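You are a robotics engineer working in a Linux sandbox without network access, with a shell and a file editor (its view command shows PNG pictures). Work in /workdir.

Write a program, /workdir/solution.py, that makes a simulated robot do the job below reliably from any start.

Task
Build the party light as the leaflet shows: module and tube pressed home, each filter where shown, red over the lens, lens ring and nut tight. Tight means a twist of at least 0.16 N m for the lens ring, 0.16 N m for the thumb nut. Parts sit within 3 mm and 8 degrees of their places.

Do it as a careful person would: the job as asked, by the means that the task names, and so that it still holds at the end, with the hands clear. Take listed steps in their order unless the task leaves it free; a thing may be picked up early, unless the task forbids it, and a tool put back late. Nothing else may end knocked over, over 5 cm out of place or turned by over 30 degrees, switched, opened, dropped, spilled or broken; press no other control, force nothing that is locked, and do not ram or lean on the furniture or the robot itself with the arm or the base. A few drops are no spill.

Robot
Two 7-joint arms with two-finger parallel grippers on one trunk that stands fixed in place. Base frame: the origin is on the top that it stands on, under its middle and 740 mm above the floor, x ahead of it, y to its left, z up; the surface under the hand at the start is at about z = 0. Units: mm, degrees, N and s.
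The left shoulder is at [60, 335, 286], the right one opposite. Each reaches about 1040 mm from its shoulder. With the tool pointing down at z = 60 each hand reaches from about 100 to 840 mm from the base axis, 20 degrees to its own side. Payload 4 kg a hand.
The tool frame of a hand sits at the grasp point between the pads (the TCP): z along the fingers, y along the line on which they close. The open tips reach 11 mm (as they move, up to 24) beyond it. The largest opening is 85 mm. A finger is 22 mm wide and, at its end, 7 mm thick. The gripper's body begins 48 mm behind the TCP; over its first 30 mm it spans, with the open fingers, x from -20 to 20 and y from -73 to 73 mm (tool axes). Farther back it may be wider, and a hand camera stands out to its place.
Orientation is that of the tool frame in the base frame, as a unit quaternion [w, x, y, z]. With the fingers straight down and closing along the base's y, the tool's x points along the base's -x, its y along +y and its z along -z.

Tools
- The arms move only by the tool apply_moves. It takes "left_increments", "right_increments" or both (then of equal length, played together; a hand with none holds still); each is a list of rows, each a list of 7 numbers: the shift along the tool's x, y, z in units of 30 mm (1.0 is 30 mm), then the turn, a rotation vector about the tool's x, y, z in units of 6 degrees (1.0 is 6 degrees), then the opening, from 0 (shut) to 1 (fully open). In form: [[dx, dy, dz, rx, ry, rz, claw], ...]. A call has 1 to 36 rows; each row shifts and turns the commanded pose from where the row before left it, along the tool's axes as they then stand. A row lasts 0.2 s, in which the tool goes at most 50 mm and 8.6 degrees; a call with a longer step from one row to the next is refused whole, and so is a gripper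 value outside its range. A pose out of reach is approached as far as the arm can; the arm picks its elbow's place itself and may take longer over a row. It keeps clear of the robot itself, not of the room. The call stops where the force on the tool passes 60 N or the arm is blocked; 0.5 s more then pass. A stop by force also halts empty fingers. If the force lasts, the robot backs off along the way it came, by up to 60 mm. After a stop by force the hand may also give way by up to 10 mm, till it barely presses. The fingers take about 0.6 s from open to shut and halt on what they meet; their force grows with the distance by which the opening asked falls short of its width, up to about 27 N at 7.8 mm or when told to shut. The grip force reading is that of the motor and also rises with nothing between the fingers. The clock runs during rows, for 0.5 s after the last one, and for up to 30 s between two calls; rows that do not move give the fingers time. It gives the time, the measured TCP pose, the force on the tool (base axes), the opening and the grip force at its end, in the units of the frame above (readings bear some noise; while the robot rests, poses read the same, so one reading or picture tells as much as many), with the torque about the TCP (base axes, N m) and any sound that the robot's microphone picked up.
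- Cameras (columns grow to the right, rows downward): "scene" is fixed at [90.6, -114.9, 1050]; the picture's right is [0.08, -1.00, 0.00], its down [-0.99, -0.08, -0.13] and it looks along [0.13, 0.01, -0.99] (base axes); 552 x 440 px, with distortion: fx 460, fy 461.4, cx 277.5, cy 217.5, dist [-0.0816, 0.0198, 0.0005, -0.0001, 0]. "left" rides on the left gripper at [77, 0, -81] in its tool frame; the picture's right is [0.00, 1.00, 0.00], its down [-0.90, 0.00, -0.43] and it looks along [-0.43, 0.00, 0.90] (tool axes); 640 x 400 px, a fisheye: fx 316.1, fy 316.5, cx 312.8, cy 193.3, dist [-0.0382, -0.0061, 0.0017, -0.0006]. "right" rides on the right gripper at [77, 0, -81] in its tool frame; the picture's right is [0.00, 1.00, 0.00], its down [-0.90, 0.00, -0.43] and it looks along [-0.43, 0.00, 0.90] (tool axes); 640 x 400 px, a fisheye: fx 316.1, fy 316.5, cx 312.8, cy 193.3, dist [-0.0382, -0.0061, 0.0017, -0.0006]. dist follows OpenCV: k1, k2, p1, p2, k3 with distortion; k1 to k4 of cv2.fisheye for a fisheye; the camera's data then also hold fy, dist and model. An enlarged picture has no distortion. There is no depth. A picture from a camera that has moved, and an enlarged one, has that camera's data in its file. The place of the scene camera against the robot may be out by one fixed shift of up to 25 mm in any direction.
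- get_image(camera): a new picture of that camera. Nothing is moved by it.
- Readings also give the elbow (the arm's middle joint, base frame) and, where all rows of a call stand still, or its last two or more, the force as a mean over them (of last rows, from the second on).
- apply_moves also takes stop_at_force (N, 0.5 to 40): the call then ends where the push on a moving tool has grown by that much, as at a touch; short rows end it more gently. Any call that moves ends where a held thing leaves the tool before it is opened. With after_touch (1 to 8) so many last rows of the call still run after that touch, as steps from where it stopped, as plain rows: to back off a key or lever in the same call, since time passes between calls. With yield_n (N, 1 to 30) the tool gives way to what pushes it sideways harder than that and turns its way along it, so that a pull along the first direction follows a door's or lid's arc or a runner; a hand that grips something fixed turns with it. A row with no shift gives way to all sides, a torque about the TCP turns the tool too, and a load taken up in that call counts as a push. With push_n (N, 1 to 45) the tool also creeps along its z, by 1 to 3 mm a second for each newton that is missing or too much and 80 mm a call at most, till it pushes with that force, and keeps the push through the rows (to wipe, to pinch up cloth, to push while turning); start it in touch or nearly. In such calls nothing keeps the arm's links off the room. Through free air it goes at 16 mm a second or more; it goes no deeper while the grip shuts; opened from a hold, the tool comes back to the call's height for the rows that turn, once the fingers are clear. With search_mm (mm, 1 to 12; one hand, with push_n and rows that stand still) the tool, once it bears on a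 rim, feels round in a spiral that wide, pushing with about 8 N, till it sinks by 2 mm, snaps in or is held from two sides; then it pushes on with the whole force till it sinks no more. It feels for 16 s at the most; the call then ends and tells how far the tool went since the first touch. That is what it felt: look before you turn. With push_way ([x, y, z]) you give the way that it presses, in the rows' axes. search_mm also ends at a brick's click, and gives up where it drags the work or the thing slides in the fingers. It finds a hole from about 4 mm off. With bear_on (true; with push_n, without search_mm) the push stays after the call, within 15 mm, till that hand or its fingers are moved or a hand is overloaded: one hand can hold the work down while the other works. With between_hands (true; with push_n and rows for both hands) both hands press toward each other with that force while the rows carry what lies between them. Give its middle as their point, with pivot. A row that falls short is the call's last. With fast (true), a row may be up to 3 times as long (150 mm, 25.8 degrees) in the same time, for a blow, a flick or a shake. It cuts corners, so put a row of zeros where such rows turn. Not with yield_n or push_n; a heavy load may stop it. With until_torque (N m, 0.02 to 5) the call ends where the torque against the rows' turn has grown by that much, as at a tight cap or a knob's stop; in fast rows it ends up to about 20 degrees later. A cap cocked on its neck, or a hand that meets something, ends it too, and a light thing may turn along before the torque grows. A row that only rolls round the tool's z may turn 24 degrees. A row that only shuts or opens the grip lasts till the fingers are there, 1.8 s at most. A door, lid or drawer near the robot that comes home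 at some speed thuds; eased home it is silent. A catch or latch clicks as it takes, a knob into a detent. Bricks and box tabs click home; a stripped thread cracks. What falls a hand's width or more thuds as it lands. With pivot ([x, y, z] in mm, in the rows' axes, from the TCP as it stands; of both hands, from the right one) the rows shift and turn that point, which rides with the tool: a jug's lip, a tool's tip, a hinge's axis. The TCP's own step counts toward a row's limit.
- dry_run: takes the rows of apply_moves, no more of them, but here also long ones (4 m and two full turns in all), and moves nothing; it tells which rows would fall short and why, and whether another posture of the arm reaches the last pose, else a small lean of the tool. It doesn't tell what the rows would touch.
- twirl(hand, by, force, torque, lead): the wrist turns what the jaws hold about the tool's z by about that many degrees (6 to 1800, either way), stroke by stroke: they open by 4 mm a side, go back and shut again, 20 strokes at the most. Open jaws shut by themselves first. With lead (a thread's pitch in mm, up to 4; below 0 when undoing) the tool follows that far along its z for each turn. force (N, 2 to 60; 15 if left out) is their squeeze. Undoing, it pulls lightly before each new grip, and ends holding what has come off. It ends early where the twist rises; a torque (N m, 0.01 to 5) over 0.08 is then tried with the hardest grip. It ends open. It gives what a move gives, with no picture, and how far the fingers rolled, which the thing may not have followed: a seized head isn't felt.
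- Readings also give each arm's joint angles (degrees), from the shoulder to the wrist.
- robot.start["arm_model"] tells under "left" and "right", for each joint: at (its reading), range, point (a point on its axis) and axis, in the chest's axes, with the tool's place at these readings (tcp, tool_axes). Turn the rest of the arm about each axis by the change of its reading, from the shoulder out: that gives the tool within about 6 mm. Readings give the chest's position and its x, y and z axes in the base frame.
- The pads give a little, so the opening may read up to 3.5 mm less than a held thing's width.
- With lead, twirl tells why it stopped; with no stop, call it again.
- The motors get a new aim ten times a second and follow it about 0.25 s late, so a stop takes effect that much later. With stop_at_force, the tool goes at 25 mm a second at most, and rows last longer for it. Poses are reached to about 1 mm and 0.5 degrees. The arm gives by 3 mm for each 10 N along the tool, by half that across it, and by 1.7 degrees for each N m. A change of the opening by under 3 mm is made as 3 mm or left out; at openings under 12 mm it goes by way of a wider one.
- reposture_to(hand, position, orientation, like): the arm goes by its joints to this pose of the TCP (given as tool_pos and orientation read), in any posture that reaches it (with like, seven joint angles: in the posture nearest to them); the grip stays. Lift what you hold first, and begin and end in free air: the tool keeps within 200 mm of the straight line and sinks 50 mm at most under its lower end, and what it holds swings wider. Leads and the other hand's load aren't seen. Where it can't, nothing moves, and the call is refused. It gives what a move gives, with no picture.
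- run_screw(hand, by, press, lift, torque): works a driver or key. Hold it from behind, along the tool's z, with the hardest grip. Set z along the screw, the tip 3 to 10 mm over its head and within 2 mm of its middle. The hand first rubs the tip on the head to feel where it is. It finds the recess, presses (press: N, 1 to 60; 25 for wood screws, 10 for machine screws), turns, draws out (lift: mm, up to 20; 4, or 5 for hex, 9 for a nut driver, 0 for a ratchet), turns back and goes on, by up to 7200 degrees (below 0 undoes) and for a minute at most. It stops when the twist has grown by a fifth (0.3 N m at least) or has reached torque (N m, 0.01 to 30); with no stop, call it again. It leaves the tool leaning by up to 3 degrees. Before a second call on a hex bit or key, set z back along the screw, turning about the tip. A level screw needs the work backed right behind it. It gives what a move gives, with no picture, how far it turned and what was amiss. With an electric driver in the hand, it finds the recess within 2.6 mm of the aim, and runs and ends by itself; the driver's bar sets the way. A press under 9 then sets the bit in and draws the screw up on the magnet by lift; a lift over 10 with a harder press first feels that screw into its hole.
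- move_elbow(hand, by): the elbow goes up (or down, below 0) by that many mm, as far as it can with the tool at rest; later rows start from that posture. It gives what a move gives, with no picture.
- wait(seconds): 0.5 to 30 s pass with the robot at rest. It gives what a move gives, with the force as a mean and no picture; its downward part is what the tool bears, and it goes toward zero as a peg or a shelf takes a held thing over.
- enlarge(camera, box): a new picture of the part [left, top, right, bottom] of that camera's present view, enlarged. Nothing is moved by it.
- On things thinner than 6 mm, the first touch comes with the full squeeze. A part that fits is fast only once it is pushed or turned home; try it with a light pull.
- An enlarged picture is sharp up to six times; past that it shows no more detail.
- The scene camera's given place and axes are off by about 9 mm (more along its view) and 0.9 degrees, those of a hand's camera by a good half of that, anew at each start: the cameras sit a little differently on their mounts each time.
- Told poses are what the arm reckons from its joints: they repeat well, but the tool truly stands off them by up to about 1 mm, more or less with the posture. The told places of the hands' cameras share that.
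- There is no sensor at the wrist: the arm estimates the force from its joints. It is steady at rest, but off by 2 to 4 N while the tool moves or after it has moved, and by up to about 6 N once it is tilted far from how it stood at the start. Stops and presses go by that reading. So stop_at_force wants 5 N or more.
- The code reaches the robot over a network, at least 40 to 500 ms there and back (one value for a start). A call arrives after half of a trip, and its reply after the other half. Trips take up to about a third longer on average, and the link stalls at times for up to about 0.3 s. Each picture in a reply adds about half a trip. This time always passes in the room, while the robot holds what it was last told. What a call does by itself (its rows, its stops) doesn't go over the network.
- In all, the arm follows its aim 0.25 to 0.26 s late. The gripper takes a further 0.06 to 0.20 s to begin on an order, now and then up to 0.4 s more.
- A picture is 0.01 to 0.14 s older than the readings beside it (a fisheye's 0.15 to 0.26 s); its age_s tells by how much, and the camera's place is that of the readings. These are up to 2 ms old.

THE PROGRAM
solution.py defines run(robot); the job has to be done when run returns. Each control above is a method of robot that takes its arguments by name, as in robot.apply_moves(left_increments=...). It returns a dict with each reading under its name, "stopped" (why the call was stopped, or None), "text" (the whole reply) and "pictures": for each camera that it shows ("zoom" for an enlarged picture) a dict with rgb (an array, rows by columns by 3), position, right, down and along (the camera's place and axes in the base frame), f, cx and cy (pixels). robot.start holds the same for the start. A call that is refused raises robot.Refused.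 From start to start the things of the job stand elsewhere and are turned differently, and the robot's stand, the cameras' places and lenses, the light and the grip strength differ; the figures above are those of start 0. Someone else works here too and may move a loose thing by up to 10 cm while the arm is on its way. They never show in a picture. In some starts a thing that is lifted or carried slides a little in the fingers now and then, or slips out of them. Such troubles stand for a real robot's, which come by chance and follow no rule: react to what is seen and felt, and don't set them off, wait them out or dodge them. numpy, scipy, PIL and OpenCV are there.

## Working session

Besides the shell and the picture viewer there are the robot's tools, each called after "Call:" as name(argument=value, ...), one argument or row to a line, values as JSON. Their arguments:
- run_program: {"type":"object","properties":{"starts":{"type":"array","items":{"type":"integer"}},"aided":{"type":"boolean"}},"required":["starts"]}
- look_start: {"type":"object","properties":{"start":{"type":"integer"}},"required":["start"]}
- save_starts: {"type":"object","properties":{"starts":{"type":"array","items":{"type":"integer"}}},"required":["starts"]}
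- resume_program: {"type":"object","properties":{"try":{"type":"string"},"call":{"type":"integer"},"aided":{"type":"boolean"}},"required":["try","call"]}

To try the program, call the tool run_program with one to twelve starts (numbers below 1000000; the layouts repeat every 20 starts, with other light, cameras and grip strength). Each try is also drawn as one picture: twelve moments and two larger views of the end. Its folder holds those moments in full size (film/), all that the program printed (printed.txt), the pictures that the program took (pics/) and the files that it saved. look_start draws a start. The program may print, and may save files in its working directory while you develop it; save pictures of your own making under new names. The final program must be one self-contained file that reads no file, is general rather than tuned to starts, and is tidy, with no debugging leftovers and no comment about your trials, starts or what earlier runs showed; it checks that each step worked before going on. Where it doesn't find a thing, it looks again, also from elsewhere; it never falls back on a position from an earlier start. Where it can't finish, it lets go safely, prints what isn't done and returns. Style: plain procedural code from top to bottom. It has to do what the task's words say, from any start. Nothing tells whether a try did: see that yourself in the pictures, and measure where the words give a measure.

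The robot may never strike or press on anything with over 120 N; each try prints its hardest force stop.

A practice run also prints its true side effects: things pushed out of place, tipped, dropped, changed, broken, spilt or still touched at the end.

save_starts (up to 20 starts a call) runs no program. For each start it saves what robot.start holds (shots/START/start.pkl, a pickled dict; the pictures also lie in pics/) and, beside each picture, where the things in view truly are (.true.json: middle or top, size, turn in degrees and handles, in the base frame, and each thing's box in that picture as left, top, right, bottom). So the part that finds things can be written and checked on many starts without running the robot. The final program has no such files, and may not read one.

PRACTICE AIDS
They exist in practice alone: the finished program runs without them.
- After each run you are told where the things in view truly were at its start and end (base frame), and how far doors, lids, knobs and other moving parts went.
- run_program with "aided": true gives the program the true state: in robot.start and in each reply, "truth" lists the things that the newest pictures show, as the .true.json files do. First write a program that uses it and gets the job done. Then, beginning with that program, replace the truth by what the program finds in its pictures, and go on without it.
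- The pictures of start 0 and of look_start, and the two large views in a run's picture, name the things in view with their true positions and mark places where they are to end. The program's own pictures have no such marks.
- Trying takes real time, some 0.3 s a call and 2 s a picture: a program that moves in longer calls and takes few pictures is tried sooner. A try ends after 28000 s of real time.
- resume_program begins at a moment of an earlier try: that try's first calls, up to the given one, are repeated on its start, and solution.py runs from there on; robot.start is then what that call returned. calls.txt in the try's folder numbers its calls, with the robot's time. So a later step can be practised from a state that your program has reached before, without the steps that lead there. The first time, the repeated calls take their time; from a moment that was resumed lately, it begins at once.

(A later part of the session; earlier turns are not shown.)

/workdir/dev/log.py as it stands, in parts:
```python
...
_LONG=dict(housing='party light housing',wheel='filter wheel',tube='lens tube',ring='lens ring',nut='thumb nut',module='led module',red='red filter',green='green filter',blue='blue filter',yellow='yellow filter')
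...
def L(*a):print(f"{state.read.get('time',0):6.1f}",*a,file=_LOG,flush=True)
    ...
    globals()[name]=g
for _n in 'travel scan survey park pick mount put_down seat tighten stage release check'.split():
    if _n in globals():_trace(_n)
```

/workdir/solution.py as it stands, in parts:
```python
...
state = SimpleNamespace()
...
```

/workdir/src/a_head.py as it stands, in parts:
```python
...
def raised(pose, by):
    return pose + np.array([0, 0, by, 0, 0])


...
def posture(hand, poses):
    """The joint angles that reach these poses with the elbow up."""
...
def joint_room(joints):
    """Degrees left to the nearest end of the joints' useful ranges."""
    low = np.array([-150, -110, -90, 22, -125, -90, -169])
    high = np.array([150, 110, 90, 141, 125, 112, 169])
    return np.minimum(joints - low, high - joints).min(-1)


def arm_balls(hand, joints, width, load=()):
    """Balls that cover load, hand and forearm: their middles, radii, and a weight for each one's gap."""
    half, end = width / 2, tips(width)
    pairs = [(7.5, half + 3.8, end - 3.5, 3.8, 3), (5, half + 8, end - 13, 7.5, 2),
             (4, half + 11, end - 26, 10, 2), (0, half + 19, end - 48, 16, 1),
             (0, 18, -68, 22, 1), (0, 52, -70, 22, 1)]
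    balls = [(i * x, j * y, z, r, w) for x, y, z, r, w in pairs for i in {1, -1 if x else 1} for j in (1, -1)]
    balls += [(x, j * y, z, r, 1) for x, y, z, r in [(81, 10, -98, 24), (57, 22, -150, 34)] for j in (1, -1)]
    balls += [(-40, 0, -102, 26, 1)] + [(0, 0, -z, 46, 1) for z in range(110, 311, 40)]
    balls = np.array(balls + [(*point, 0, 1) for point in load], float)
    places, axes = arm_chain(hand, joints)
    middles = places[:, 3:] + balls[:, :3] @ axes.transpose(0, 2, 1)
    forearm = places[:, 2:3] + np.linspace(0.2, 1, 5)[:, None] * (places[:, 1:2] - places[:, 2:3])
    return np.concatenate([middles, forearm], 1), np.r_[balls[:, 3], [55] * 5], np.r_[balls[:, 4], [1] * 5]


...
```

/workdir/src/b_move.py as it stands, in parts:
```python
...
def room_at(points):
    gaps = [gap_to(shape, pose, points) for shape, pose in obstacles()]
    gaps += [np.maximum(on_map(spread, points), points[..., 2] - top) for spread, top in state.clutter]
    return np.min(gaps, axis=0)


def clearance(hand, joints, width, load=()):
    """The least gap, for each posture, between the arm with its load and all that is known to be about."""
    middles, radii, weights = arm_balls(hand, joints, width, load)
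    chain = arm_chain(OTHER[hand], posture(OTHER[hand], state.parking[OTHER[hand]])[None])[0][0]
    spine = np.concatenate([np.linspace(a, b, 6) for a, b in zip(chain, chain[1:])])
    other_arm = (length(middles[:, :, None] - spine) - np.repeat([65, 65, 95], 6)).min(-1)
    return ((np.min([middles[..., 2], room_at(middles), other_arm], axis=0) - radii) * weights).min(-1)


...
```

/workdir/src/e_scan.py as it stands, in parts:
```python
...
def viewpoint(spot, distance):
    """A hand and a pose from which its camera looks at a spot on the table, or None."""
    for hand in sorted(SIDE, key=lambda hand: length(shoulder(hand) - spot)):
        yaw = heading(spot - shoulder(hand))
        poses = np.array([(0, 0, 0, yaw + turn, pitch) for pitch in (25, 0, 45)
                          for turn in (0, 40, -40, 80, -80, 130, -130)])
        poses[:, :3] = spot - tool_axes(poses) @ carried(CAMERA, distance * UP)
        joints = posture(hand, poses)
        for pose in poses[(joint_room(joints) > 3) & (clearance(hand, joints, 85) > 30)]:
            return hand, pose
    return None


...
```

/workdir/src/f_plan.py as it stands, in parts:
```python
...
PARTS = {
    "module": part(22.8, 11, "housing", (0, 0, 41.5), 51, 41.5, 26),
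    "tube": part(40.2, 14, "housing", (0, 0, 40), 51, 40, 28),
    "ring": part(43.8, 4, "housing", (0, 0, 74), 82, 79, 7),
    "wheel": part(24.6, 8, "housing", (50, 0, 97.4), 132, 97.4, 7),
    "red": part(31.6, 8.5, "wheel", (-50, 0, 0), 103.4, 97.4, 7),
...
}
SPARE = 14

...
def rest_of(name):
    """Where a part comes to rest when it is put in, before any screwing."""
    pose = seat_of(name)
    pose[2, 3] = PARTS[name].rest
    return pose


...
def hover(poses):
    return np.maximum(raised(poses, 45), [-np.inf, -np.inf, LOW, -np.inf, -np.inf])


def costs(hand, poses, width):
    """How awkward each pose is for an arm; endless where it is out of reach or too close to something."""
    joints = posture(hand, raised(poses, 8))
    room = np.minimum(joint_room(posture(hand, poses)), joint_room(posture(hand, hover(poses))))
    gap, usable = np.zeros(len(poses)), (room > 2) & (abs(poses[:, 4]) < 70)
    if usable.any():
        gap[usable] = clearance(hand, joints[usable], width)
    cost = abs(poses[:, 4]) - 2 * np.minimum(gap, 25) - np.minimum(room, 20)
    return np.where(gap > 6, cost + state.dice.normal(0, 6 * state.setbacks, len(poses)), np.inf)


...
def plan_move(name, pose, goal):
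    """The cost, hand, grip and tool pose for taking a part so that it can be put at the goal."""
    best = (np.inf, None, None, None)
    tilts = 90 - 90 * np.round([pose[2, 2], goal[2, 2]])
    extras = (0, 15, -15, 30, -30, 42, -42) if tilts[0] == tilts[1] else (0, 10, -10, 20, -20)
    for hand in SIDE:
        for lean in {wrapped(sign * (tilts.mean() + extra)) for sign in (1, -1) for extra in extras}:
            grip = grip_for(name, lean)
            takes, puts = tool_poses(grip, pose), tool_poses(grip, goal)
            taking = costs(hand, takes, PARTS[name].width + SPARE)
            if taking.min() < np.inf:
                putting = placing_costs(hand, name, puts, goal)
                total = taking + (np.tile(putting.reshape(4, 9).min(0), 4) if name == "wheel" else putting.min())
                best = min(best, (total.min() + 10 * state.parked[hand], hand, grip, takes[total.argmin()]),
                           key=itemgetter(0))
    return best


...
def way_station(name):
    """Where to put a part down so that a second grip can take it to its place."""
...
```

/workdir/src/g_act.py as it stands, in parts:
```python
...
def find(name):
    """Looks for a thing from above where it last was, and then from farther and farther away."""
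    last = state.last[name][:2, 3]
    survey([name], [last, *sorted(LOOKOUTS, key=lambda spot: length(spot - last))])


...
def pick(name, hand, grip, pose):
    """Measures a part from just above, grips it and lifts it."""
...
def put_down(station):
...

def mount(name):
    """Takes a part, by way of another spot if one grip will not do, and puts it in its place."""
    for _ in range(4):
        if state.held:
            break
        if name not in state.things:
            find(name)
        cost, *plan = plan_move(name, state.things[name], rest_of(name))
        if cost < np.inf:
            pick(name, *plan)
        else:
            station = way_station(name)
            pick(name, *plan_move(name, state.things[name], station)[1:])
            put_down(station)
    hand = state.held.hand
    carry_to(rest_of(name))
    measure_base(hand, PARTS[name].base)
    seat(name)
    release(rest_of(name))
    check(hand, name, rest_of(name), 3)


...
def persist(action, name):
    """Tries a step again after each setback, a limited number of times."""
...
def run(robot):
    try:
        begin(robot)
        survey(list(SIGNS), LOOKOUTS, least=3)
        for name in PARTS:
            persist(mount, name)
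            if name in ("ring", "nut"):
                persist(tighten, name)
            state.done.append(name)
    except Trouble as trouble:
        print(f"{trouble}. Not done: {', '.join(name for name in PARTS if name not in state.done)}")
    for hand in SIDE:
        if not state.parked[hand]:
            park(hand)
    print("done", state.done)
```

View /workdir/pics/a.png

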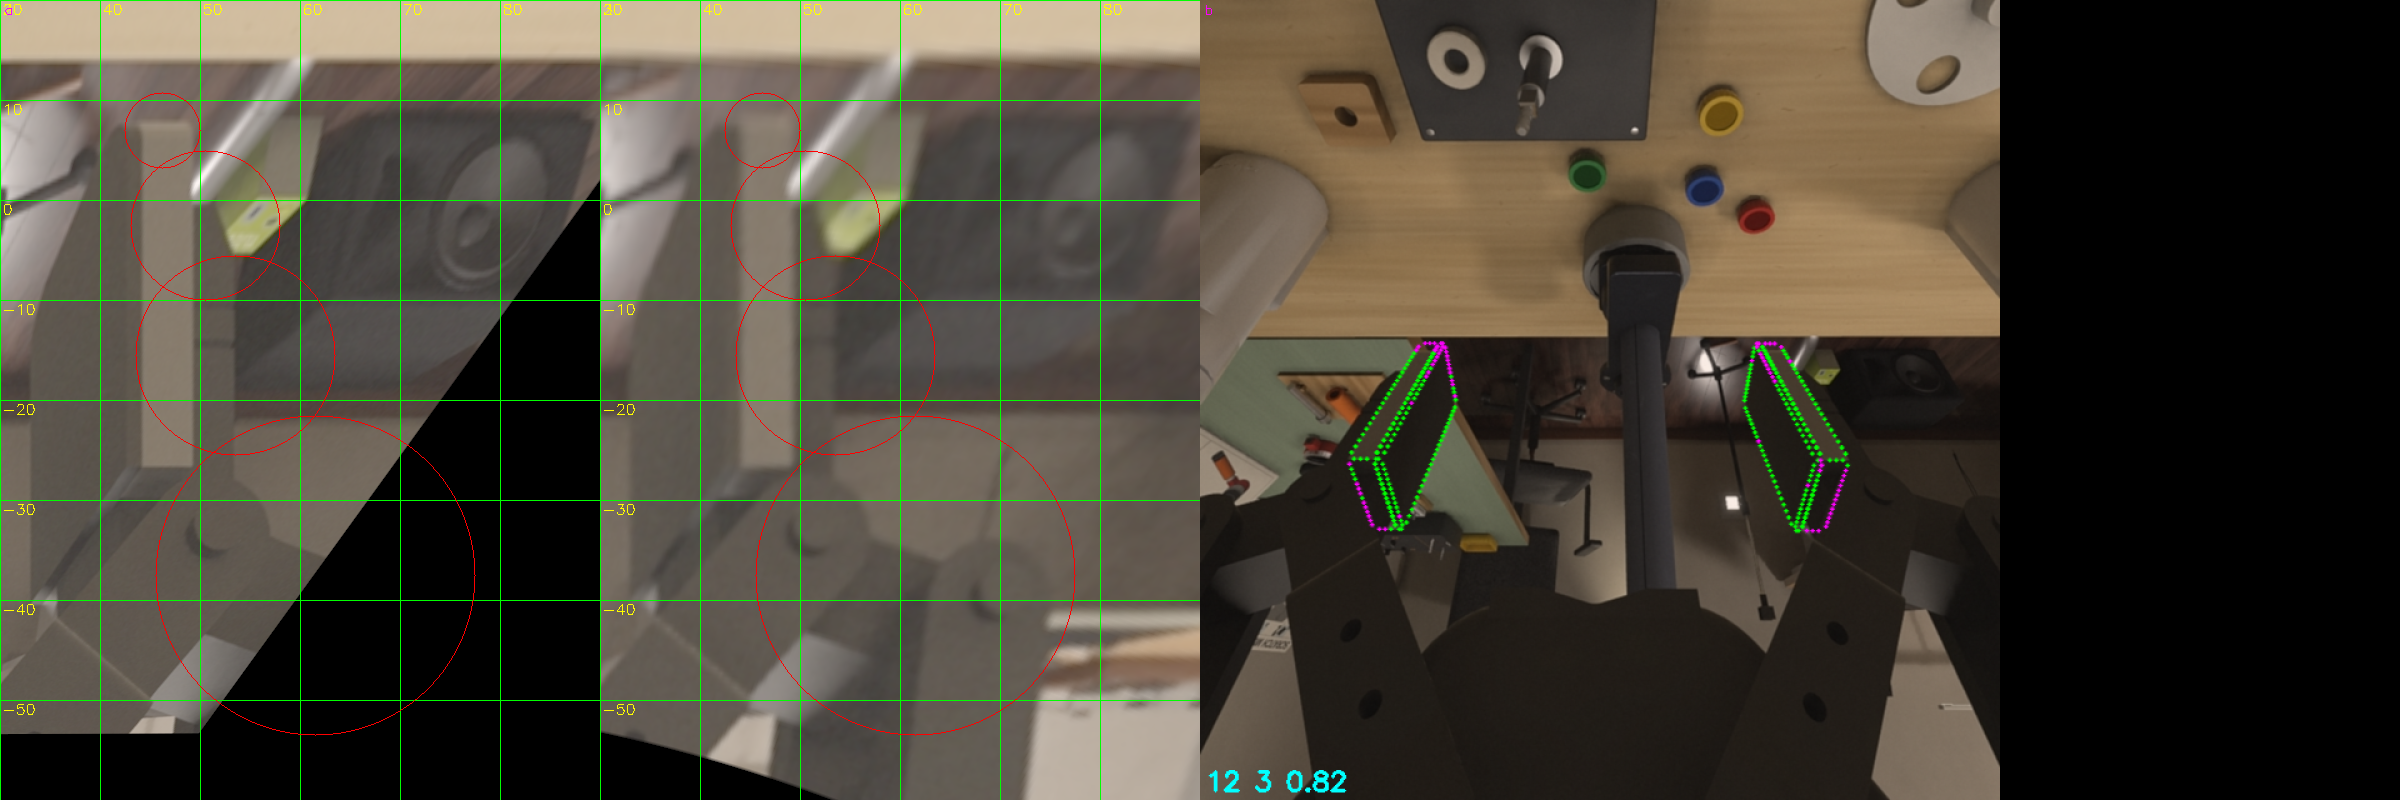

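```bash
cd /workdir && cat > dev/ed.py <<'E'
def sub(f,a,b):
    f='/workdir/src/'+f if '/' not in f else f
    s=open(f).read();assert s.count(a)==1,(f,a,s.count(a));open(f,'w').write(s.replace(a,b))
E
python3 - <<'E'
exec(open('/workdir/dev/ed.py').read())
sub('a_head.py','''    pairs = [(7.5, half + 3.8, end - 3.5, 3.8, 3), (5, half + 8, end - 13, 7.5, 2),
             (4, half + 11, end - 26, 10, 2), (0, half + 19, end - 48, 16, 1),
''','''    pairs = [(7.5, half + 3.6, end - 3.6, 3.6, 3), (5.5, half + 6, end - 14, 6, 3),
             (5, half + 7, end - 28, 7, 2), (8, half + 9, end - 44, 9, 2), (4, half + 24, end - 52, 10, 1),
''')
sub('b_move.py','''    return ((np.min([middles[..., 2], room_at(middles), other_arm], axis=0) - radii) * weights).min(-1)''',
'''    table = middles[..., 2] + 5 * (weights - 1)
    return ((np.min([table, room_at(middles), other_arm], axis=0) - radii) * weights).min(-1)''')
sub('f_plan.py','''    joints = posture(hand, raised(poses, 8))
    room = np.minimum(joint_room(posture(hand, poses)), joint_room(posture(hand, hover(poses))))
''','''    joints = posture(hand, poses)
    room = np.minimum(joint_room(joints), joint_room(posture(hand, hover(poses))))
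''')
sub('f_plan.py','np.where(gap > 6,','np.where(gap > 3,')
sub('f_plan.py','(0, 15, -15, 30, -30, 42, -42) if tilts[0] == tilts[1] else (0, 10, -10, 20, -20)','range(-40, 41, 10) if tilts[0] == tilts[1] else range(-20, 21, 10)')
sub('f_plan.py','SPARE = 14','SPARE = 12')
E
(python3 dev/m2.py $(seq 0 9) > /tmp/a.txt &  python3 dev/m2.py $(seq 10 19) > /tmp/b.txt; wait); cat /tmp/a.txt /tmp/b.txt
```

```text
0 mod[r0 -115>294,-44]:l-25(22) tub:l-10(-82) rin:r0(-119) lsw120 whe:r-10(-68) red:l0(-94) yel:l0(-94) blu:l0(-94) gre:l0(-88) nut:r0(-119) lsw280 2
1 mod[r0 -80>66,148]:r45(21) tub:r-10(-82) rin:l0(-114) lsw120 whe:l0(-99) red:l-10(-72) yel:l0(-93) blu:l0(-94) gre:l0(-94) nut:r0(-120) lsw280 5
2 mod:r35(2) tub:r-10(-82) rin:r0(-120) lsw120 whe:r0(-99) red:l0(-94) yel:l0(-94) blu:l-20(-48) gre:r0(-94) nut:l0(-119) lsw280 1
3 mod:l25(11) tub:r-20(-63) rin:l0(-113) lsw120 whe:r0(-99) red:l0(-90) yel:r0(-94) blu:r0(-94) gre:l-10(-62) nut:r0(-120) lsw280 1
4 mod:r35(21) tub:r-10(-82) rin:l0(-120) lsw120 whe:r0(-99) red:r0(-88) yel:l0(-94) blu:l0(-84) gre:r-10(-75) nut:r0(-120) lsw280 1
5 mod[l0 -109>411,180]:l35(7) tub:r-10(-82) rin:r0(-120) lsw120 whe:l0(-99) red:l-10(-67) yel:l0(-94) blu:l0(-94) gre:r0(-94) nut:r0(-120) lsw280 2
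6 mod:r45(23) tub:r-10(-79) rin:r0(-120) lsw120 whe:r0(-89) red:l-10(-63) yel:r0(-94) blu:l0(-94) gre:r10(-73) nut:r0(-108) lsw280 1
7 mod:r25(7) tub:r-10(-82) rin:l0(-114) lsw120 whe:l0(-97) red:l0(-94) yel:l20(-57) blu:l0(-94) gre:l0(-94) nut:r0(-113) lsw280 1
8 mod[l10 -66>315,-220]:r35(23) tub:l-10(-82) rin:r0(-112) lsw120 whe:r0(-90) red:l-20(-53) yel:l0(-93) blu:l10(-71) gre:r0(-92) nut:r0(-120) lsw280 3
9 mod:l-35(20) tub:r-10(-82) rin:r-10(-98) lsw120 whe:l0(-85) red:l-10(-61) yel:l-30(-36) blu:l0(-94) gre:l0(-94) nut:r0(-120) lsw280 1
10 mod[r0 -85>372,-302]:r25(15) tub:l-10(-68) rin:l0(-120) lsw120 whe:r10(-59) red:l20(-57) yel:r-30(-20) blu:l0(-77) gre:l0(-94) nut:l0(-116) lsw280 3
11 mod:l25(6) tub:l-10(-65) rin:r0(-120) lsw120 whe:r0(-99) red:r20(-57) yel:l-10(-75) blu:l0(-94) gre:r0(-94) nut:l-40(-22) lsw280 1
12 mod:r35(9) tub:r-10(-82) rin:r0(-120) lsw120 <green r-20 -61>324,148> whe:l0(-91) red:l10(-58) yel:l-10(-75) blu:l-20(-49) gre:r0(-94) nut:r0(-120) lsw280 2
13 mod:r35(4) tub:l-10(-82) rin:r0(-97) lsw120 whe:l0(-99) red:l0(-94) yel:l-20(-44) blu:l-10(-61) gre:l0(-89) nut:r0(-120) lsw280 1
14 mod[r-30 -29>420,82]:l25(9) tub:l-10(-82) rin:r0(-120) lsw120 whe:r0(-88) red:r0(-94) yel:r0(-84) blu:l0(-94) gre:r0(-94) nut:r0(-117) lsw280 4
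15 mod[l0 -93>390,100]:r45(5) tub:r-10(-82) rin:r0(-118) lsw120 whe:r-10(-78) red:l0(-94) yel:l0(-94) blu:l0(-94) gre:l0(-87) nut:l0(-115) lsw280 3
16 mod:l35(10) tub:r-10(-67) rin:r-20(-57) rsw120 whe:r0(-99) red:r10(-61) yel:r0(-94) blu:r0(-94) gre:r0(-89) nut:r-10(-84) rsw280 1
17 mod:l35(6) tub:r-10(-82) rin:r0(-120) lsw120 whe:r0(-94) red:l0(-90) yel:l0(-94) blu:r0(-94) gre:r0(-94) nut:l0(-118) lsw280 1
18 mod[r0 -118>388,139]:r45(2) tub:l-10(-82) rin:r0(-108) lsw120 whe:l0(-99) red:l0(-94) yel:l0(-94) blu:l0(-94) gre:l0(-94) nut:r0(-120) lsw280 3
19 mod[l-10 -97>68,-83]:l45(14) tub:r-10(-78) rin:r0(-120) lsw120 whe:r0(-99) red:r0(-94) yel:l0(-87) blu:l0(-94) gre:r0(-62) nut:r0(-114) lsw280 5
```

```bash
cd /workdir && python3 - <<'E'
exec(open('/workdir/dev/ed.py').read())
sub('f_plan.py','2 * np.minimum(gap, 25)','2.5 * np.minimum(gap, 16)')
sub('g_act.py','''def mount(name):
    """Takes a part, by way of another spot if one grip will not do, and puts it in its place."""
    for _ in range(4):
        if state.held:
            break
        if name not in state.things:
            find(name)
        cost, *plan = plan_move(name, state.things[name], rest_of(name))
        if cost < np.inf:
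            pick(name, *plan)
        else:
            station = way_station(name)
            pick(name, *plan_move(name, state.things[name], station)[1:])
            put_down(station)
''','''def shift(name):
    """Moves a part to another spot on the table, from where it can be taken to its place."""
    station = way_station(name)
    pick(name, *plan_move(name, state.things[name], station)[1:])
    put_down(station)


def mount(name):
    """Takes a part, by way of another spot if one grip will not do, and puts it in its place."""
    for _ in range(4):
        if name not in state.things and not state.held:
            find(name)
        if not state.held:
            cost, *plan = plan_move(name, state.things[name], rest_of(name))
            pick(name, *plan) if cost < np.inf else shift(name)
''')
sub('g_act.py','''        for name in PARTS:
            persist(mount, name)
''','''        for name in PARTS:
            if name == "wheel":
                for other in filter(gets_shut_in, list(PARTS)[4:]):
                    persist(shift, other)
            persist(mount, name)
''')
s=open('dev/log.py').read()
s=s.replace("stage release check'","shift release check find measure_base back_off'")
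s+='''
def _tr(n):
    t=[t for t in (state.read.get('truth') or []) if t['name']==_LONG[n]]
    return t and (t[0]['centre'],t[0]['yaw'],t[0]['tilt'],t[0]['foot_top_z'])
_look=look
def look(hand,name,pose):
    v=_look(hand,name,pose);L('  truth',name,_tr(name));return v
_cv=close_view
def close_view(hand,points):
    r=state.robot
    if not hasattr(r,'_wrapped'):
        e=r.enlarge
        def en(**k):
            x=e(**k);state.read['truth']=x.get('truth');return x
        try:r.enlarge=en;r._wrapped=1
        except Exception:pass
    return _cv(hand,points)
'''
open('dev/log.py','w').write(s)
E
cat > dev/mk.sh <<'E'
cd /workdir && cat src/[a-y]_*.py dev/log.py $@ > solution.py && python3 -m py_compile solution.py
E
sh dev/mk.sh
```

```text
(no output)
```

Call:
run_program(
  starts=[7,2],
  aided=true,
)

```text
start 7: the program ran to its end; ended at 1081 s after 768 calls; force stops 0; side effects: none; picture: runs/028_start7/film.png
truly, at the start (base frame, mm): party light housing middle [268.0, -124.0, 66.0], turned 173.0 degrees; filter wheel middle [269.0, -292.0, 12.0], turned -174.0 degrees; red filter middle [109.0, -179.0, 9.0], turned 155.0 degrees; green filter middle [417.0, -108.0, 9.0], turned 158.0 degrees; blue filter middle [294.0, 47.0, 9.0], turned -80.0 degrees; yellow filter middle [25.0, -161.0, 9.0], turned 132.0 degrees; led module middle [401.0, 203.0, 12.0], turned -60.0 degrees; lens tube middle [330.0, 306.0, 21.0], turned -112.0 degrees; lens ring middle [211.0, 22.0, 8.0], turned -95.0 degrees; thumb nut middle [275.0, 234.0, 8.0], turned -126.0 degrees; leaflet middle [565.0, 48.0, 133.0], turned -90.0 degrees; lamp holder block middle [195.0, 170.0, 8.0], turned -90.0 degrees; pitch knob middle [355.0, -400.0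, 9.0], turned -90.0 degrees; volume knob middle [385.0, -440.0, 9.0], turned -90.0 degrees
truly, at the end (base frame, mm): party light housing middle [268.0, -117.0, 66.0], turned 166.0 degrees; filter wheel middle [269.0, -292.0, 12.0], turned -174.0 degrees; red filter middle [109.0, -179.0, 9.0], turned 155.0 degrees; green filter middle [417.0, -108.0, 9.0], turned 158.0 degrees; blue filter middle [294.0, 47.0, 9.0], turned -80.0 degrees; yellow filter middle [25.0, -161.0, 9.0], turned 132.0 degrees; led module middle [305.0, -126.0, 55.0], turned 72.0 degrees; lens tube middle [305.0, -126.0, 62.0], turned 5.0 degrees; lens ring middle [305.0, -126.0, 83.0], turned 166.0 degrees; thumb nut middle [275.0, 234.0, 8.0], turned -126.0 degrees; turntable plinth middle [270.0, -740.0, 29.0], turned -90.0 degrees; platter middle [253.0, -485.0, 20.0], turned -90.0 degrees
the module was missed; trying again
the left arm stopped: it found no way there; nothing moved; trying again
the left arm stopped: stopped (left hand): the held thing left the tool; the commanded pose is now the measured one; trying again
the ring does not get tight; trying again
the ring does not get tight; trying again
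no room to turn the ring; trying again
no room to turn the ring; trying again
no room to turn the ring; trying again
no room to turn the ring; trying again
no room to turn the ring; trying again
no room to turn the ring; trying again
gave up on the ring. Not done: ring, wheel, red, yellow, blue, green, nut
done ['housing', 'module', 'tube']

start 2: the program ran to its end; ended at 128 s after 67 calls; force stops 0; side effects: light led is still touched; picture: runs/028_start2/film.png
truly, at the start (base frame, mm): party light housing middle [343.0, 38.0, 66.0], turned -17.0 degrees; filter wheel middle [419.0, -200.0, 12.0], turned 178.0 degrees; red filter middle [474.0, -89.0, 9.0], turned -119.0 degrees; green filter middle [364.0, 233.0, 9.0], turned -106.0 degrees; blue filter middle [150.0, -318.0, 9.0], turned -30.0 degrees; yellow filter middle [159.0, -139.0, 9.0], turned 6.0 degrees; led module middle [399.0, 298.0, 12.0], turned -87.0 degrees; lens tube middle [286.0, -92.0, 21.0], turned -71.0 degrees; lens ring middle [204.0, 88.0, 8.0], turned 78.0 degrees; thumb nut middle [210.0, -41.0, 8.0], turned -14.0 degrees; leaflet middle [609.0, 20.0, 133.0], turned -90.0 degrees; lamp holder block middle [245.0, 170.0, 8.0], turned -90.0 degrees
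truly, at the end (base frame, mm): party light housing middle [343.0, 38.0, 66.0], turned -17.0 degrees; filter wheel middle [419.0, -200.0, 12.0], turned 178.0 degrees; red filter middle [474.0, -89.0, 9.0], turned -119.0 degrees; green filter middle [364.0, 233.0, 9.0], turned -106.0 degrees; blue filter middle [150.0, -318.0, 9.0], turned -30.0 degrees; yellow filter middle [159.0, -139.0, 9.0], turned 6.0 degrees; led module middle [60.0, 637.0, 335.0], turned -94.0 degrees; lens tube middle [286.0, -92.0, 21.0], turned -71.0 degrees; lens ring middle [204.0, 88.0, 8.0], turned 78.0 degrees; thumb nut middle [210.0, -41.0, 8.0], turned -14.0 degrees; turntable plinth middle [320.0, -740.0, 29.0], turned -90.0 degrees; platter middle [303.0, -485.0, 20.0], turned -90.0 degrees
something is in the way; trying again
cannot put the module there with this grip; trying again
cannot put the module there with this grip; trying again
cannot put the module there with this grip; trying again
cannot put the module there with this grip; trying again
cannot put the module there with this grip; trying again
cannot put the module there with this grip; trying again
cannot put the module there with this grip; trying again
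gave up on the module. Not done: module, tube, ring, wheel, red, yellow, blue, green, nut
done ['housing']
```

```bash
cd /workdir; grep -v "pads" runs/028_start2/log.txt | cut -c1-170 | sed -n '20,90p'; echo ======; grep -v "pads" runs/028_start7/log.txt | cut -c1-170 | sed -n '28,200p'
```

```text
  31.5   fit 7 wheel [ -2.6 306.2   0. ] moved [-6.6 -1.8  0. ] [ 0.   0.  -0.6] q 0.06
  31.5   fit 7 wheel [ -5.8 308.6   0. ] moved [-1.8 -3.4  0. ] [ 0.   0.  -0.5] q 0.05
  31.5   fit 7 wheel [ -7.  308.8   0. ] moved [-3.  -7.2  0. ] [ 0.   0.  -0.2] q 0.06
  31.5   fit 7 wheel [  1.3 296.5   0. ] moved [ 1.3 -7.5  0. ] [ 0.   0.  -0.2] q 0.06
  31.5   fit 7 wheel [ -0.3 296.6   0. ] moved [-8.3 -3.4  0. ] [0.  0.  0.2] q 0.06
  31.5   fit 7 wheel [ -7.8 324.6   0. ] moved [-3.8  8.6  0. ] [ 0.   0.  -0.9] q 0.08
  31.5   fit 8 wheel [317.1 -15.8   0. ] moved [1.1 4.2 0. ] [0.  0.  0.2] q 0.17
  31.5   fit 8 wheel [317. -17.   0.] moved [1. 3. 0.] [ 0.   0.  -0.3] q 0.15
  31.5   fit 8 wheel [317.2 -16.1   0. ] moved [1.2 7.9 0. ] [0. 0. 0.] q 0.13
  31.5   fit 8 wheel [318.9 -16.6   0. ] moved [-1.1  7.4  0. ] [ 0.   0.  -0.8] q 0.07
  31.5   fit 8 wheel [329.2 -19.8   0. ] moved [5.2 0.2 0. ] [0.  0.  0.1] q 0.16
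  31.5   fit 8 wheel [317.2 -16.1   0. ] moved [1.2 7.9 0. ] [0.  0.  0.3] q 0.13
  31.5   fit 9 tube [285.6 -93.6   0. ] moved [-2.4  2.4  0. ] [0. 0. 0.] q 0.85
  31.5   fit 10 ring [202.7  87.1   0. ] moved [-1.3 -0.9  0. ] [0. 0. 0.] q 0.94
  31.5   fit 11 module [408.7 291.5  11.4] moved [-2.8  4.5  0. ] [0.  0.  1.8] q 0.89
  31.5   fit 11 module [410.1 294.9  11.4] moved [-3.2  3.6  0. ] [ 0.   0.  -3.9] q 0.46
  31.5   fit 11 module [406.5 287.5  11.4] moved [-6.2 -3.8  0. ] [0.  0.  5.4] q 0.32
  31.5   fit 11 module [411.2 299.2  11.4] moved [-2.8  3.2  0. ] [ 0.   0.  -0.6] q 0.40
  31.5   fit 11 module [402.5 285.6  11.4] moved [-6.5  1.2  0. ] [0.  0.  0.2] q 0.28
  31.5   fit 11 module [409.  301.5  11.4] moved [-4.4  4.8  0. ] [ 0.   0.  -2.1] q 0.27
  31.5   fit 12 nut [209.1 -42.9   0. ] moved [1.1 1.1 0. ] [0. 0. 0.] q 0.92
  31.5   fit 13 red [473.2 -89.6   0. ] moved [-2.8 -5.6  0. ] [0. 0. 0.] q 0.93
  31.5   fit 14 red [212.9 -32.1   0. ] moved [ 0.9 -4.1  0. ] [0. 0. 0.] q 0.24
  31.5   fit 15 red [362.8 232.    0. ] moved [-1.2 -0.   0. ] [0. 0. 0.] q 0.95
  31.5 travel left [280.2  54.8 334.  -51.3  25. ]
  49.4 scan left
  49.4   fit 17 wheel [ 417.2 -199.6    0. ] moved [-2.8  0.4  0. ] [0. 0. 0.] q 0.96
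  49.4   fit 17 wheel [ 417.2 -199.6    0. ] moved [-2.8  0.4  0. ] [ 0.  0. -2.] q 0.96
  49.4   fit 17 wheel [ 417.3 -199.6    0. ] moved [-2.7  0.4  0. ] [0.  0.  1.8] q 0.59
  49.4   fit 17 wheel [ 417.3 -199.6    0. ] moved [ 1.3 -3.6  0. ] [ 0.  0. -2.] q 0.59
  49.4   fit 17 wheel [ 417.2 -199.6    0. ] moved [5.2 0.4 0. ] [0.  0.  1.2] q 0.54
  49.4   fit 17 wheel [ 417.2 -199.6    0. ] moved [5.2 0.4 0. ] [ 0.   0.  -0.4] q 0.55
  49.4   fit 18 red [ 157.7 -138.8    0. ] moved [1.7 5.2 0. ] [0. 0. 0.] q 0.97
  49.4   fit 19 red [ 148.5 -318.5    0. ] moved [0.5 1.5 0. ] [0. 0. 0.] q 0.96
  49.4 travel right [280.2 -54.8 334.   51.3  25. ]
  49.4 park left
  49.4 travel left [ 60. 630. 350.  90.   0.]
  71.4 scan right
  71.4 mount module
  71.4 shift module
  71.4 pick module left [393.2 299.8  27.5 331.8 -10. ]
  76.8 travel left [393.2 299.8  97.5 331.8 -10. ]
  76.8 park right
  76.8 travel right [  60. -630.  350.  -90.    0.]
  93.7   truth module ([399.0, 298.0, 12.0], -87.0, 90, [0.0, 23.0])
  93.7   fit 22 module [409.7 292.1  11.4] moved [1.  0.6 0. ] [0.  0.  0.1] q 0.83
 101.7 put_down
 101.7 travel left [276.4 196.2 190.   30.   -9.9]
 107.1   truth module ([281.0, 198.0, 174.0], 123.0, 90, [162.0, 186.0])
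 107.1   fit 23 module [291.5 204.5 174.1] moved [-0.1 -0.1  0. ] [ 0.2 -0.3  0. ] q 0.95
 107.1   fit 23 module [291.5 204.5 174. ] moved [-0.1 -0.  -0.1] [ 0. -0.  0.] q 0.95
 115.3    ! ['stopped in row 16 (left hand): the force on the tool changed by as much as was asked; the commanded pose now l']
 115.3 put_down TROUBLE something is in the way
 115.3 shift TROUBLE something is in the way
 115.3 mount TROUBLE something is in the way
 115.3 back_off
 118.0 mount module
 118.0 mount TROUBLE cannot put the module there with this grip
 118.0 back_off
 119.2 mount module
 119.2 mount TROUBLE cannot put the module there with this grip
 119.2 back_off
 119.2 mount module
 119.2 mount TROUBLE cannot put the module there with this grip
 119.2 back_off
 119.2 mount module
 119.2 mount TROUBLE cannot put the module there with this grip
 119.2 back_off
 119.2 mount module
 119.2 mount TROUBLE cannot put the module there with this grip
 119.2 back_off
======
  30.5   fit 10 nut [274.4 234.9   0. ] moved [-1.6 -5.1  0. ] [0. 0. 0.] q 1.00
  30.5   fit 11 red [276.3 238.    0. ] moved [ -3.7 -10.    0. ] [0. 0. 0.] q 0.34
  30.5   fit 12 red [293.9  48.5   0. ] moved [1.9 0.5 0. ] [0. 0. 0.] q 0.92
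  30.5   fit 13 red [ 415.8 -106.     0. ] moved [-0.2 -2.   0. ] [0. 0. 0.] q 0.94
  30.5 travel left [280.2  54.8 334.  -51.3  25. ]
  45.1 scan left
  45.1   fit 15 wheel [ 269.3 -290.7    0. ] moved [-2.7  1.3  0. ] [0. 0. 2.] q 0.92
  45.1   fit 15 wheel [ 269.3 -290.7    0. ] moved [-2.7  1.3  0. ] [ 0.  0. -2.] q 0.92
  45.1   fit 15 wheel [ 269.3 -290.7    0. ] moved [-2.7  5.3  0. ] [ 0.   0.  -0.8] q 0.53
  45.1   fit 15 wheel [ 269.3 -290.7    0. ] moved [5.3 1.3 0. ] [0. 0. 1.] q 0.56
  45.1   fit 15 wheel [ 269.3 -290.7    0. ] moved [-6.7  1.3  0. ] [0.  0.  0.3] q 0.50
  45.1   fit 15 wheel [ 269.3 -290.7    0. ] moved [1.3 1.3 0. ] [ 0.   0.  -1.2] q 0.48
  45.1   fit 16 red [ 109.2 -177.5    0. ] moved [1.2 2.5 0. ] [0. 0. 0.] q 0.95
  45.1   fit 17 red [  25.4 -160.2    0. ] moved [ 5.4 -0.2  0. ] [0. 0. 0.] q 0.96
  45.1 travel right [280.2 -54.8 334.   51.3  25. ]
  45.1 park left
  45.1 travel left [ 60. 630. 350.  90.   0.]
  67.5 scan right
  67.5 mount module
  67.5 pick module left [415.1 215.7  26.7 218.2  25. ]
  71.7 travel left [415.1 215.7  96.7 218.2  25. ]
  71.7 park right
  71.7 travel right [  60. -630.  350.  -90.    0.]
  91.2   truth module ([401.0, 203.0, 12.0], -60.0, 90, [0.0, 23.0])
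  91.2   fit 20 module [390.3 195.8  11.4] moved [-0.3 -0.6  0. ] [ 0.  -0.  -0.5] q 0.86
  96.7 pick TROUBLE the module was missed
  96.7 mount TROUBLE the module was missed
  96.7 back_off
 100.7 mount module
 100.7 find module
 100.7 survey
 100.7 travel left [360.9 207.7 334.  -22.1  25. ]
 112.7 scan left
 112.7   fit 22 module [323.8 125.2  11.4] moved [0.5 1.9 0. ] [ 0.   0.  -3.3] q 0.93
 112.7   fit 22 module [350.7 149.2  11.4] moved [2.  0.4 0. ] [-0.   0.  -3.3] q 0.69
 112.7   fit 22 module [352.5 146.9  11.4] moved [0.9 1.9 0. ] [0. 0. 1.] q 0.31
 112.7   fit 22 module [347.8 151.   11.4] moved [-1.2  3.5  0. ] [ 0.   0.  -2.2] q 0.32
 112.7   fit 22 module [343.3 152.5  11.4] moved [-1.3  3.1  0. ] [ 0.   0.  -1.7] q 0.23
 112.7   fit 22 module [322.5 128.   11.4] moved [2.1 5.  0. ] [0.  0.  4.2] q 0.37
 112.7 pick module left [349.1 147.7  25.8  41.7 -35. ]
 115.3 travel left [349.1 147.7  95.8  41.7 -35. ]
 120.8   truth module ([334.0, 133.0, 12.0], -48.0, 90, [-4.0, 27.0])
 120.8   fit 23 module [323.5 124.3  11.4] moved [-0.4 -0.9  0. ] [ 0.   0.  -0.2] q 0.93
 128.4 travel left [ 317.9 -115.   190.   222.7   55. ]
 128.4 travel TROUBLE the left arm stopped: it found no way there; nothing moved
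 128.4 mount TROUBLE the left arm stopped: it found no way there; nothing moved
 128.4 back_off
 129.8 mount module
 129.8 travel left [ 315.8 -113.1  190.   232.7   55. ]
 141.6   truth module ([306.0, -126.0, 170.0], 79.0, 0, [155.0, 184.0])
 141.6   fit 24 module [ 306.  -125.4  155.7] moved [ 0.1  0.3 -0.4] [-0.1  0.1 -0. ] q 0.93
 141.6   fit 24 module [ 305.9 -125.6  154.7] moved [-0.1 -0.2 -1. ] [ 0.1 -0.1  0. ] q 0.94
 141.6 measure_base left housing
 141.6   truth housing ([268.0, -124.0, 66.0], 173.0, 0, [0.0, 132.0])
 141.6   fit 25 housing [ 306.1 -128.8    0. ] moved [ 0.1 -2.9  0. ] [0.  0.  0.1] q 0.90
 141.6 seat module
 153.6    ! ['heard: snap', 'stopped in row 20 (left hand): the force on the tool changed by as much as was asked; the commanded pose now l']
 153.6    seat module 0 foot 40.9 [-4.0, -0.7, 1.6]
 153.6 release
 157.3 check left module 3
 157.3   truth module ([306.0, -129.0, 55.0], 79.0, 0, [41.0, 69.0])
 157.3   fit 26 module [ 305.8 -129.1   41. ] moved [-0.3 -0.3 -0.5] [0. 0. 0.] q 0.70
 157.3   fit 26 module [ 305.9 -129.    43.9] moved [-0.2 -0.2 -0.6] [0. 0. 0.] q 0.63
 157.3   fit 26 module [ 306.  -128.8   47. ] moved [-0.1 -0.  -0.5] [0. 0. 0.] q 0.65
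 157.3   fit 26 module [ 306.1 -128.3   50. ] moved [ 0.   0.5 -0.5] [0. 0. 0.] q 0.61
 157.3    check module [ 0.2  0.3 -0.5] q 0.70
 157.3 mount tube
 157.3 pick tube left [332.9 307.   38.1   0.  -10. ]
 159.2 travel left [332.9 307.  108.1   0.  -10. ]
 168.4   truth tube ([330.0, 306.0, 21.0], -112.0, 0, [0.0, 42.0])
 168.4   fit 27 tube [329.  306.4   0. ] moved [-0.3 -0.6  0. ] [0. 0. 0.] q 0.77
 176.3 travel left [ 309.9 -129.3  190.   352.6  -10.2]
 178.3    ! ['heard: thud', 'stopped (left hand): the held thing left the tool; the commanded pose is now the measured one']
 178.3 travel TROUBLE the left arm stopped: stopped (left hand): the held thing left the tool; the commanded pose is now the measured one
 178.3 mount TROUBLE the left arm stopped: stopped (left hand): the held thing left the tool; the commanded pose is now the measured one
 178.3 back_off
 180.6 mount tube
 180.6 find tube
 180.6 survey
 180.6 travel left [370.3 147.9 334.  -30.4  25. ]
 187.4 scan left
 187.4   fit 29 tube [396.2 157.5   0. ] moved [0.2 1.5 0. ] [0. 0. 0.] q 0.98
 187.4 pick tube left [396.2 157.5  36.5 300.    0. ]
 189.5 travel left [396.2 157.5 106.5 300.    0. ]
 194.2   truth tube ([396.0, 157.0, 21.0], -115.0, 0, [0.0, 42.0])
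 194.2   fit 30 tube [395.9 157.6   0. ] moved [-0.3  0.1  0. ] [0. 0. 0.] q 0.77
 202.6 travel left [ 305.7 -128.6  190.   332.8    0.1]
 208.3   truth tube ([306.0, -130.0, 174.0], -82.0, 0, [153.0, 195.0])
 208.3   fit 31 tube [ 306.1 -128.8  152.6] moved [ 0.1 -0.   0. ] [-0.4 -0.7  0. ] q 0.74
 208.3   fit 31 tube [ 306.4 -129.   153.4] moved [ 0.3 -0.2  0.8] [0.1 0.2 0. ] q 0.80
 208.3 measure_base left housing
 208.3   truth housing ([268.0, -124.0, 66.0], 173.0, 0, [0.0, 132.0])
 208.3   fit 32 housing [ 306.7 -127.8    0. ] moved [0.6 1.  0. ] [ 0.   0.  -0.1] q 0.79
 208.3 seat tube
 220.8    ! ['heard: snap']
 220.8    seat tube 0 foot 37.9 [-3.8, 7.1, 21.3]
 220.8 release
 225.5 check left tube 3
 225.5   truth tube ([306.0, -129.0, 61.0], -82.0, 0, [40.0, 82.0])
 225.5   fit 33 tube [ 306.6 -128.    41.2] moved [-0.1 -0.2  1.2] [0. 0. 0.] q 0.80
 225.5   fit 33 tube [ 306.8 -128.1   41.7] moved [ 0.1 -0.2 -1.3] [0. 0. 0.] q 0.81
 225.5   fit 33 tube [ 307.3 -128.2   42.6] moved [ 0.5 -0.4 -3.4] [0. 0. 0.] q 0.81
 225.5   fit 33 tube [ 308.  -128.8   46.5] moved [ 1.2 -1.  -2.5] [0. 0. 0.] q 0.56
 225.5    check tube [-0.1  0.2  1.7] q 0.81
 225.5 mount ring
 225.5 pick ring left [211.3  24.8  26.    0.    0. ]
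 227.3 travel left [211.3  24.8  96.    0.    0. ]
 231.3   truth ring ([211.0, 22.0, 8.0], -95.0, 0, [0.0, 16.0])
 231.3   fit 34 ring [211.7  23.2   0. ] moved [ 0.4 -1.6  0. ] [0. 0. 0.] q 0.91
 239.5 travel left [ 306.9 -127.9  190.   352.7    0.1]
 243.3   truth ring ([306.0, -129.0, 172.0], -102.0, 0, [164.0, 180.0])
 243.3   fit 35 ring [ 306.8 -127.8  163.8] moved [ 0.1 -0.  -0. ] [-0.1 -0.6  0. ] q 0.84
 243.3   fit 35 ring [ 305.8 -127.7  162.9] moved [-1.   0.1 -0.9] [ 0.1  0.7 -0. ] q 0.91
 243.3 measure_base left housing
 243.3   truth housing ([268.0, -124.0, 66.0], 173.0, 0, [0.0, 132.0])
 243.3   fit 36 housing [ 306.1 -127.9    0. ] moved [-0.6 -0.   0. ] [ 0.  0. -0.] q 0.75
 243.3 seat ring
 252.0    seat ring 0 foot 77.8 [0.6, 0.2, 1.8]
 252.0 release
 255.2 check left ring 3
 255.2   truth ring ([306.0, -129.0, 86.0], -102.0, 0, [78.0, 94.0])
 255.2   fit 37 ring [ 306.9 -128.    77.6] moved [ 0.7 -0.1 -1.4] [0. 0. 0.] q 0.93
 255.2   fit 37 ring [ 307. -128.   78.] moved [ 0.9 -0.2 -4. ] [0. 0. 0.] q 0.93
 255.2   fit 37 ring [ 307.3 -128.1   78.7] moved [ 1.2 -0.2 -6.3] [0. 0. 0.] q 0.93
 255.2   fit 37 ring [ 305.8 -127.7   89.4] moved [-0.3  0.1  1.4] [0. 0. 0.] q 0.23
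 255.2    check ring [-0.7  0.  -1.4] q 0.93
 255.2 tighten ring
 256.5 travel left [ 306.1 -127.9  190.   412.7    0. ]
 261.6 measure_base left housing
 261.6   truth housing ([268.0, -124.0, 66.0], 173.0, 0, [0.0, 132.0])
 261.6   fit 38 housing [ 307.2 -127.     0. ] moved [1.1 0.8 0. ] [0.  0.  0.2] q 0.83
 269.9    twist 40 0.13 [1.0, 0.3, 4.3] [307.6, -127.5, 101.1] 43.9
 271.0    ! ['heard: pop']
 271.0    twist 80 -0.01 [1.6, 0.2, 3.7] [307.5, -128.0, 100.9] 43.9
 272.5    twist 120 0.04 [0.0, -1.4, 2.9] [306.9, -128.6, 101.0] 43.9
 274.3    ! ['heard: snap']
 280.9    twist 160 0.01 [-1.9, 1.9, 5.7] [307.0, -127.4, 101.4] 43.9
 281.9    twist 200 0.07 [0.5, -1.1, 4.3] [307.1, -128.0, 101.1] 43.9
 283.1    twist 240 0.04 [0.5, -0.6, 2.5] [306.8, -128.5, 101.0] 43.9
 291.3    twist 280 -0.03 [-0.3, 2.0, 4.8] [307.2, -127.3, 100.8] 44.4
 292.3    twist 320 0.05 [-1.1, -0.8, 2.6] [307.1, -127.8, 100.7] 44.4
 293.5    twist 360 0.08 [0.0, -3.1, 2.6] [306.9, -128.3, 100.6] 44.4
 301.3    twist 400 -0.06 [-2.0, 3.5, 7.2] [306.9, -127.1, 101.2] 43.9
 302.4    twist 440 0.05 [-0.7, 3.6, 3.7] [306.8, -127.6, 100.9] 43.9
 303.6    twist 480 -0.00 [0.4, -0.5, 4.2] [306.5, -127.9, 100.8] 43.9
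 311.2    twist 520 -0.06 [-1.2, 3.2, 3.9] [307.1, -127.1, 101.1] 43.9
 312.2    twist 560 0.05 [0.8, -0.6, 3.8] [307.1, -127.9, 100.9] 43.9
 313.4    twist 600 0.02 [0.4, 0.6, 2.4] [306.7, -128.3, 100.8] 43.9
 321.2    twist 640 0.00 [-0.9, 3.9, 5.8] [306.5, -127.2, 101.5] 44.4
 322.3    twist 680 0.04 [-2.1, 3.1, 6.2] [306.7, -127.6, 101.4] 44.4
 323.4    twist 720 -0.03 [-2.3, 1.3, 5.8] [306.7, -127.9, 101.2] 44.4
 331.5    twist 760 -0.02 [-1.4, 2.6, 8.1] [306.7, -127.1, 102.0] 43.9
 332.6    twist 800 0.08 [-2.2, 1.5, 6.6] [306.8, -127.4, 101.8] 43.9
 333.7    twist 840 -0.07 [-1.8, 0.7, 4.9] [306.6, -127.9, 101.6] 43.9
 341.7    twist 880 0.01 [-1.8, 2.2, 5.4] [306.6, -127.3, 101.1] 43.9
 342.8    twist 920 0.13 [-2.1, -0.6, 4.4] [306.7, -127.6, 100.9] 43.9
 343.9    ! ['heard: pop']
 343.9    twist 960 0.07 [-0.6, -1.8, 4.7] [307.0, -127.8, 100.8] 43.9
 345.6    ! ['heard: snap']
 352.1    ! ['heard: pop']
 352.1    twist 1000 0.05 [-0.6, -0.9, 2.7] [306.8, -127.5, 99.9] 43.9
 353.2    twist 1040 0.12 [0.5, -0.7, 4.1] [306.8, -128.0, 100.4] 43.9
 354.3    twist 1080 -0.09 [-1.1, -3.7, 3.6] [306.7, -128.5, 100.7] 43.9
 355.8    ! ['heard: snap']
 362.4    twist 1120 0.47 [0.0, 1.6, 3.8] [307.4, -127.7, 100.2] 43.9
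 363.2    twist 1130 0.30 [0.8, 0.3, 4.3] [307.8, -128.5, 100.2] 44.4
 364.0    ! ['heard: pop']
 364.0    twist 1140 0.04 [0.6, -2.2, 1.8] [307.7, -129.0, 100.2] 44.4
 365.1    twist 1180 0.02 [-0.4, -2.9, 3.9] [306.6, -129.5, 101.6] 44.4
 366.0    twist 1200 -0.08 [-0.6, -2.2, 4.5] [305.8, -129.5, 101.8] 44.4
 374.2    twist 1240 0.03 [1.1, 0.5, 5.6] [307.2, -128.0, 101.2] 43.9
 375.3    twist 1280 -0.01 [1.1, -1.4, 4.1] [307.0, -129.4, 101.5] 43.9
 376.5    twist 1320 0.00 [-1.9, -3.8, 3.1] [306.0, -129.6, 102.0] 43.9
```

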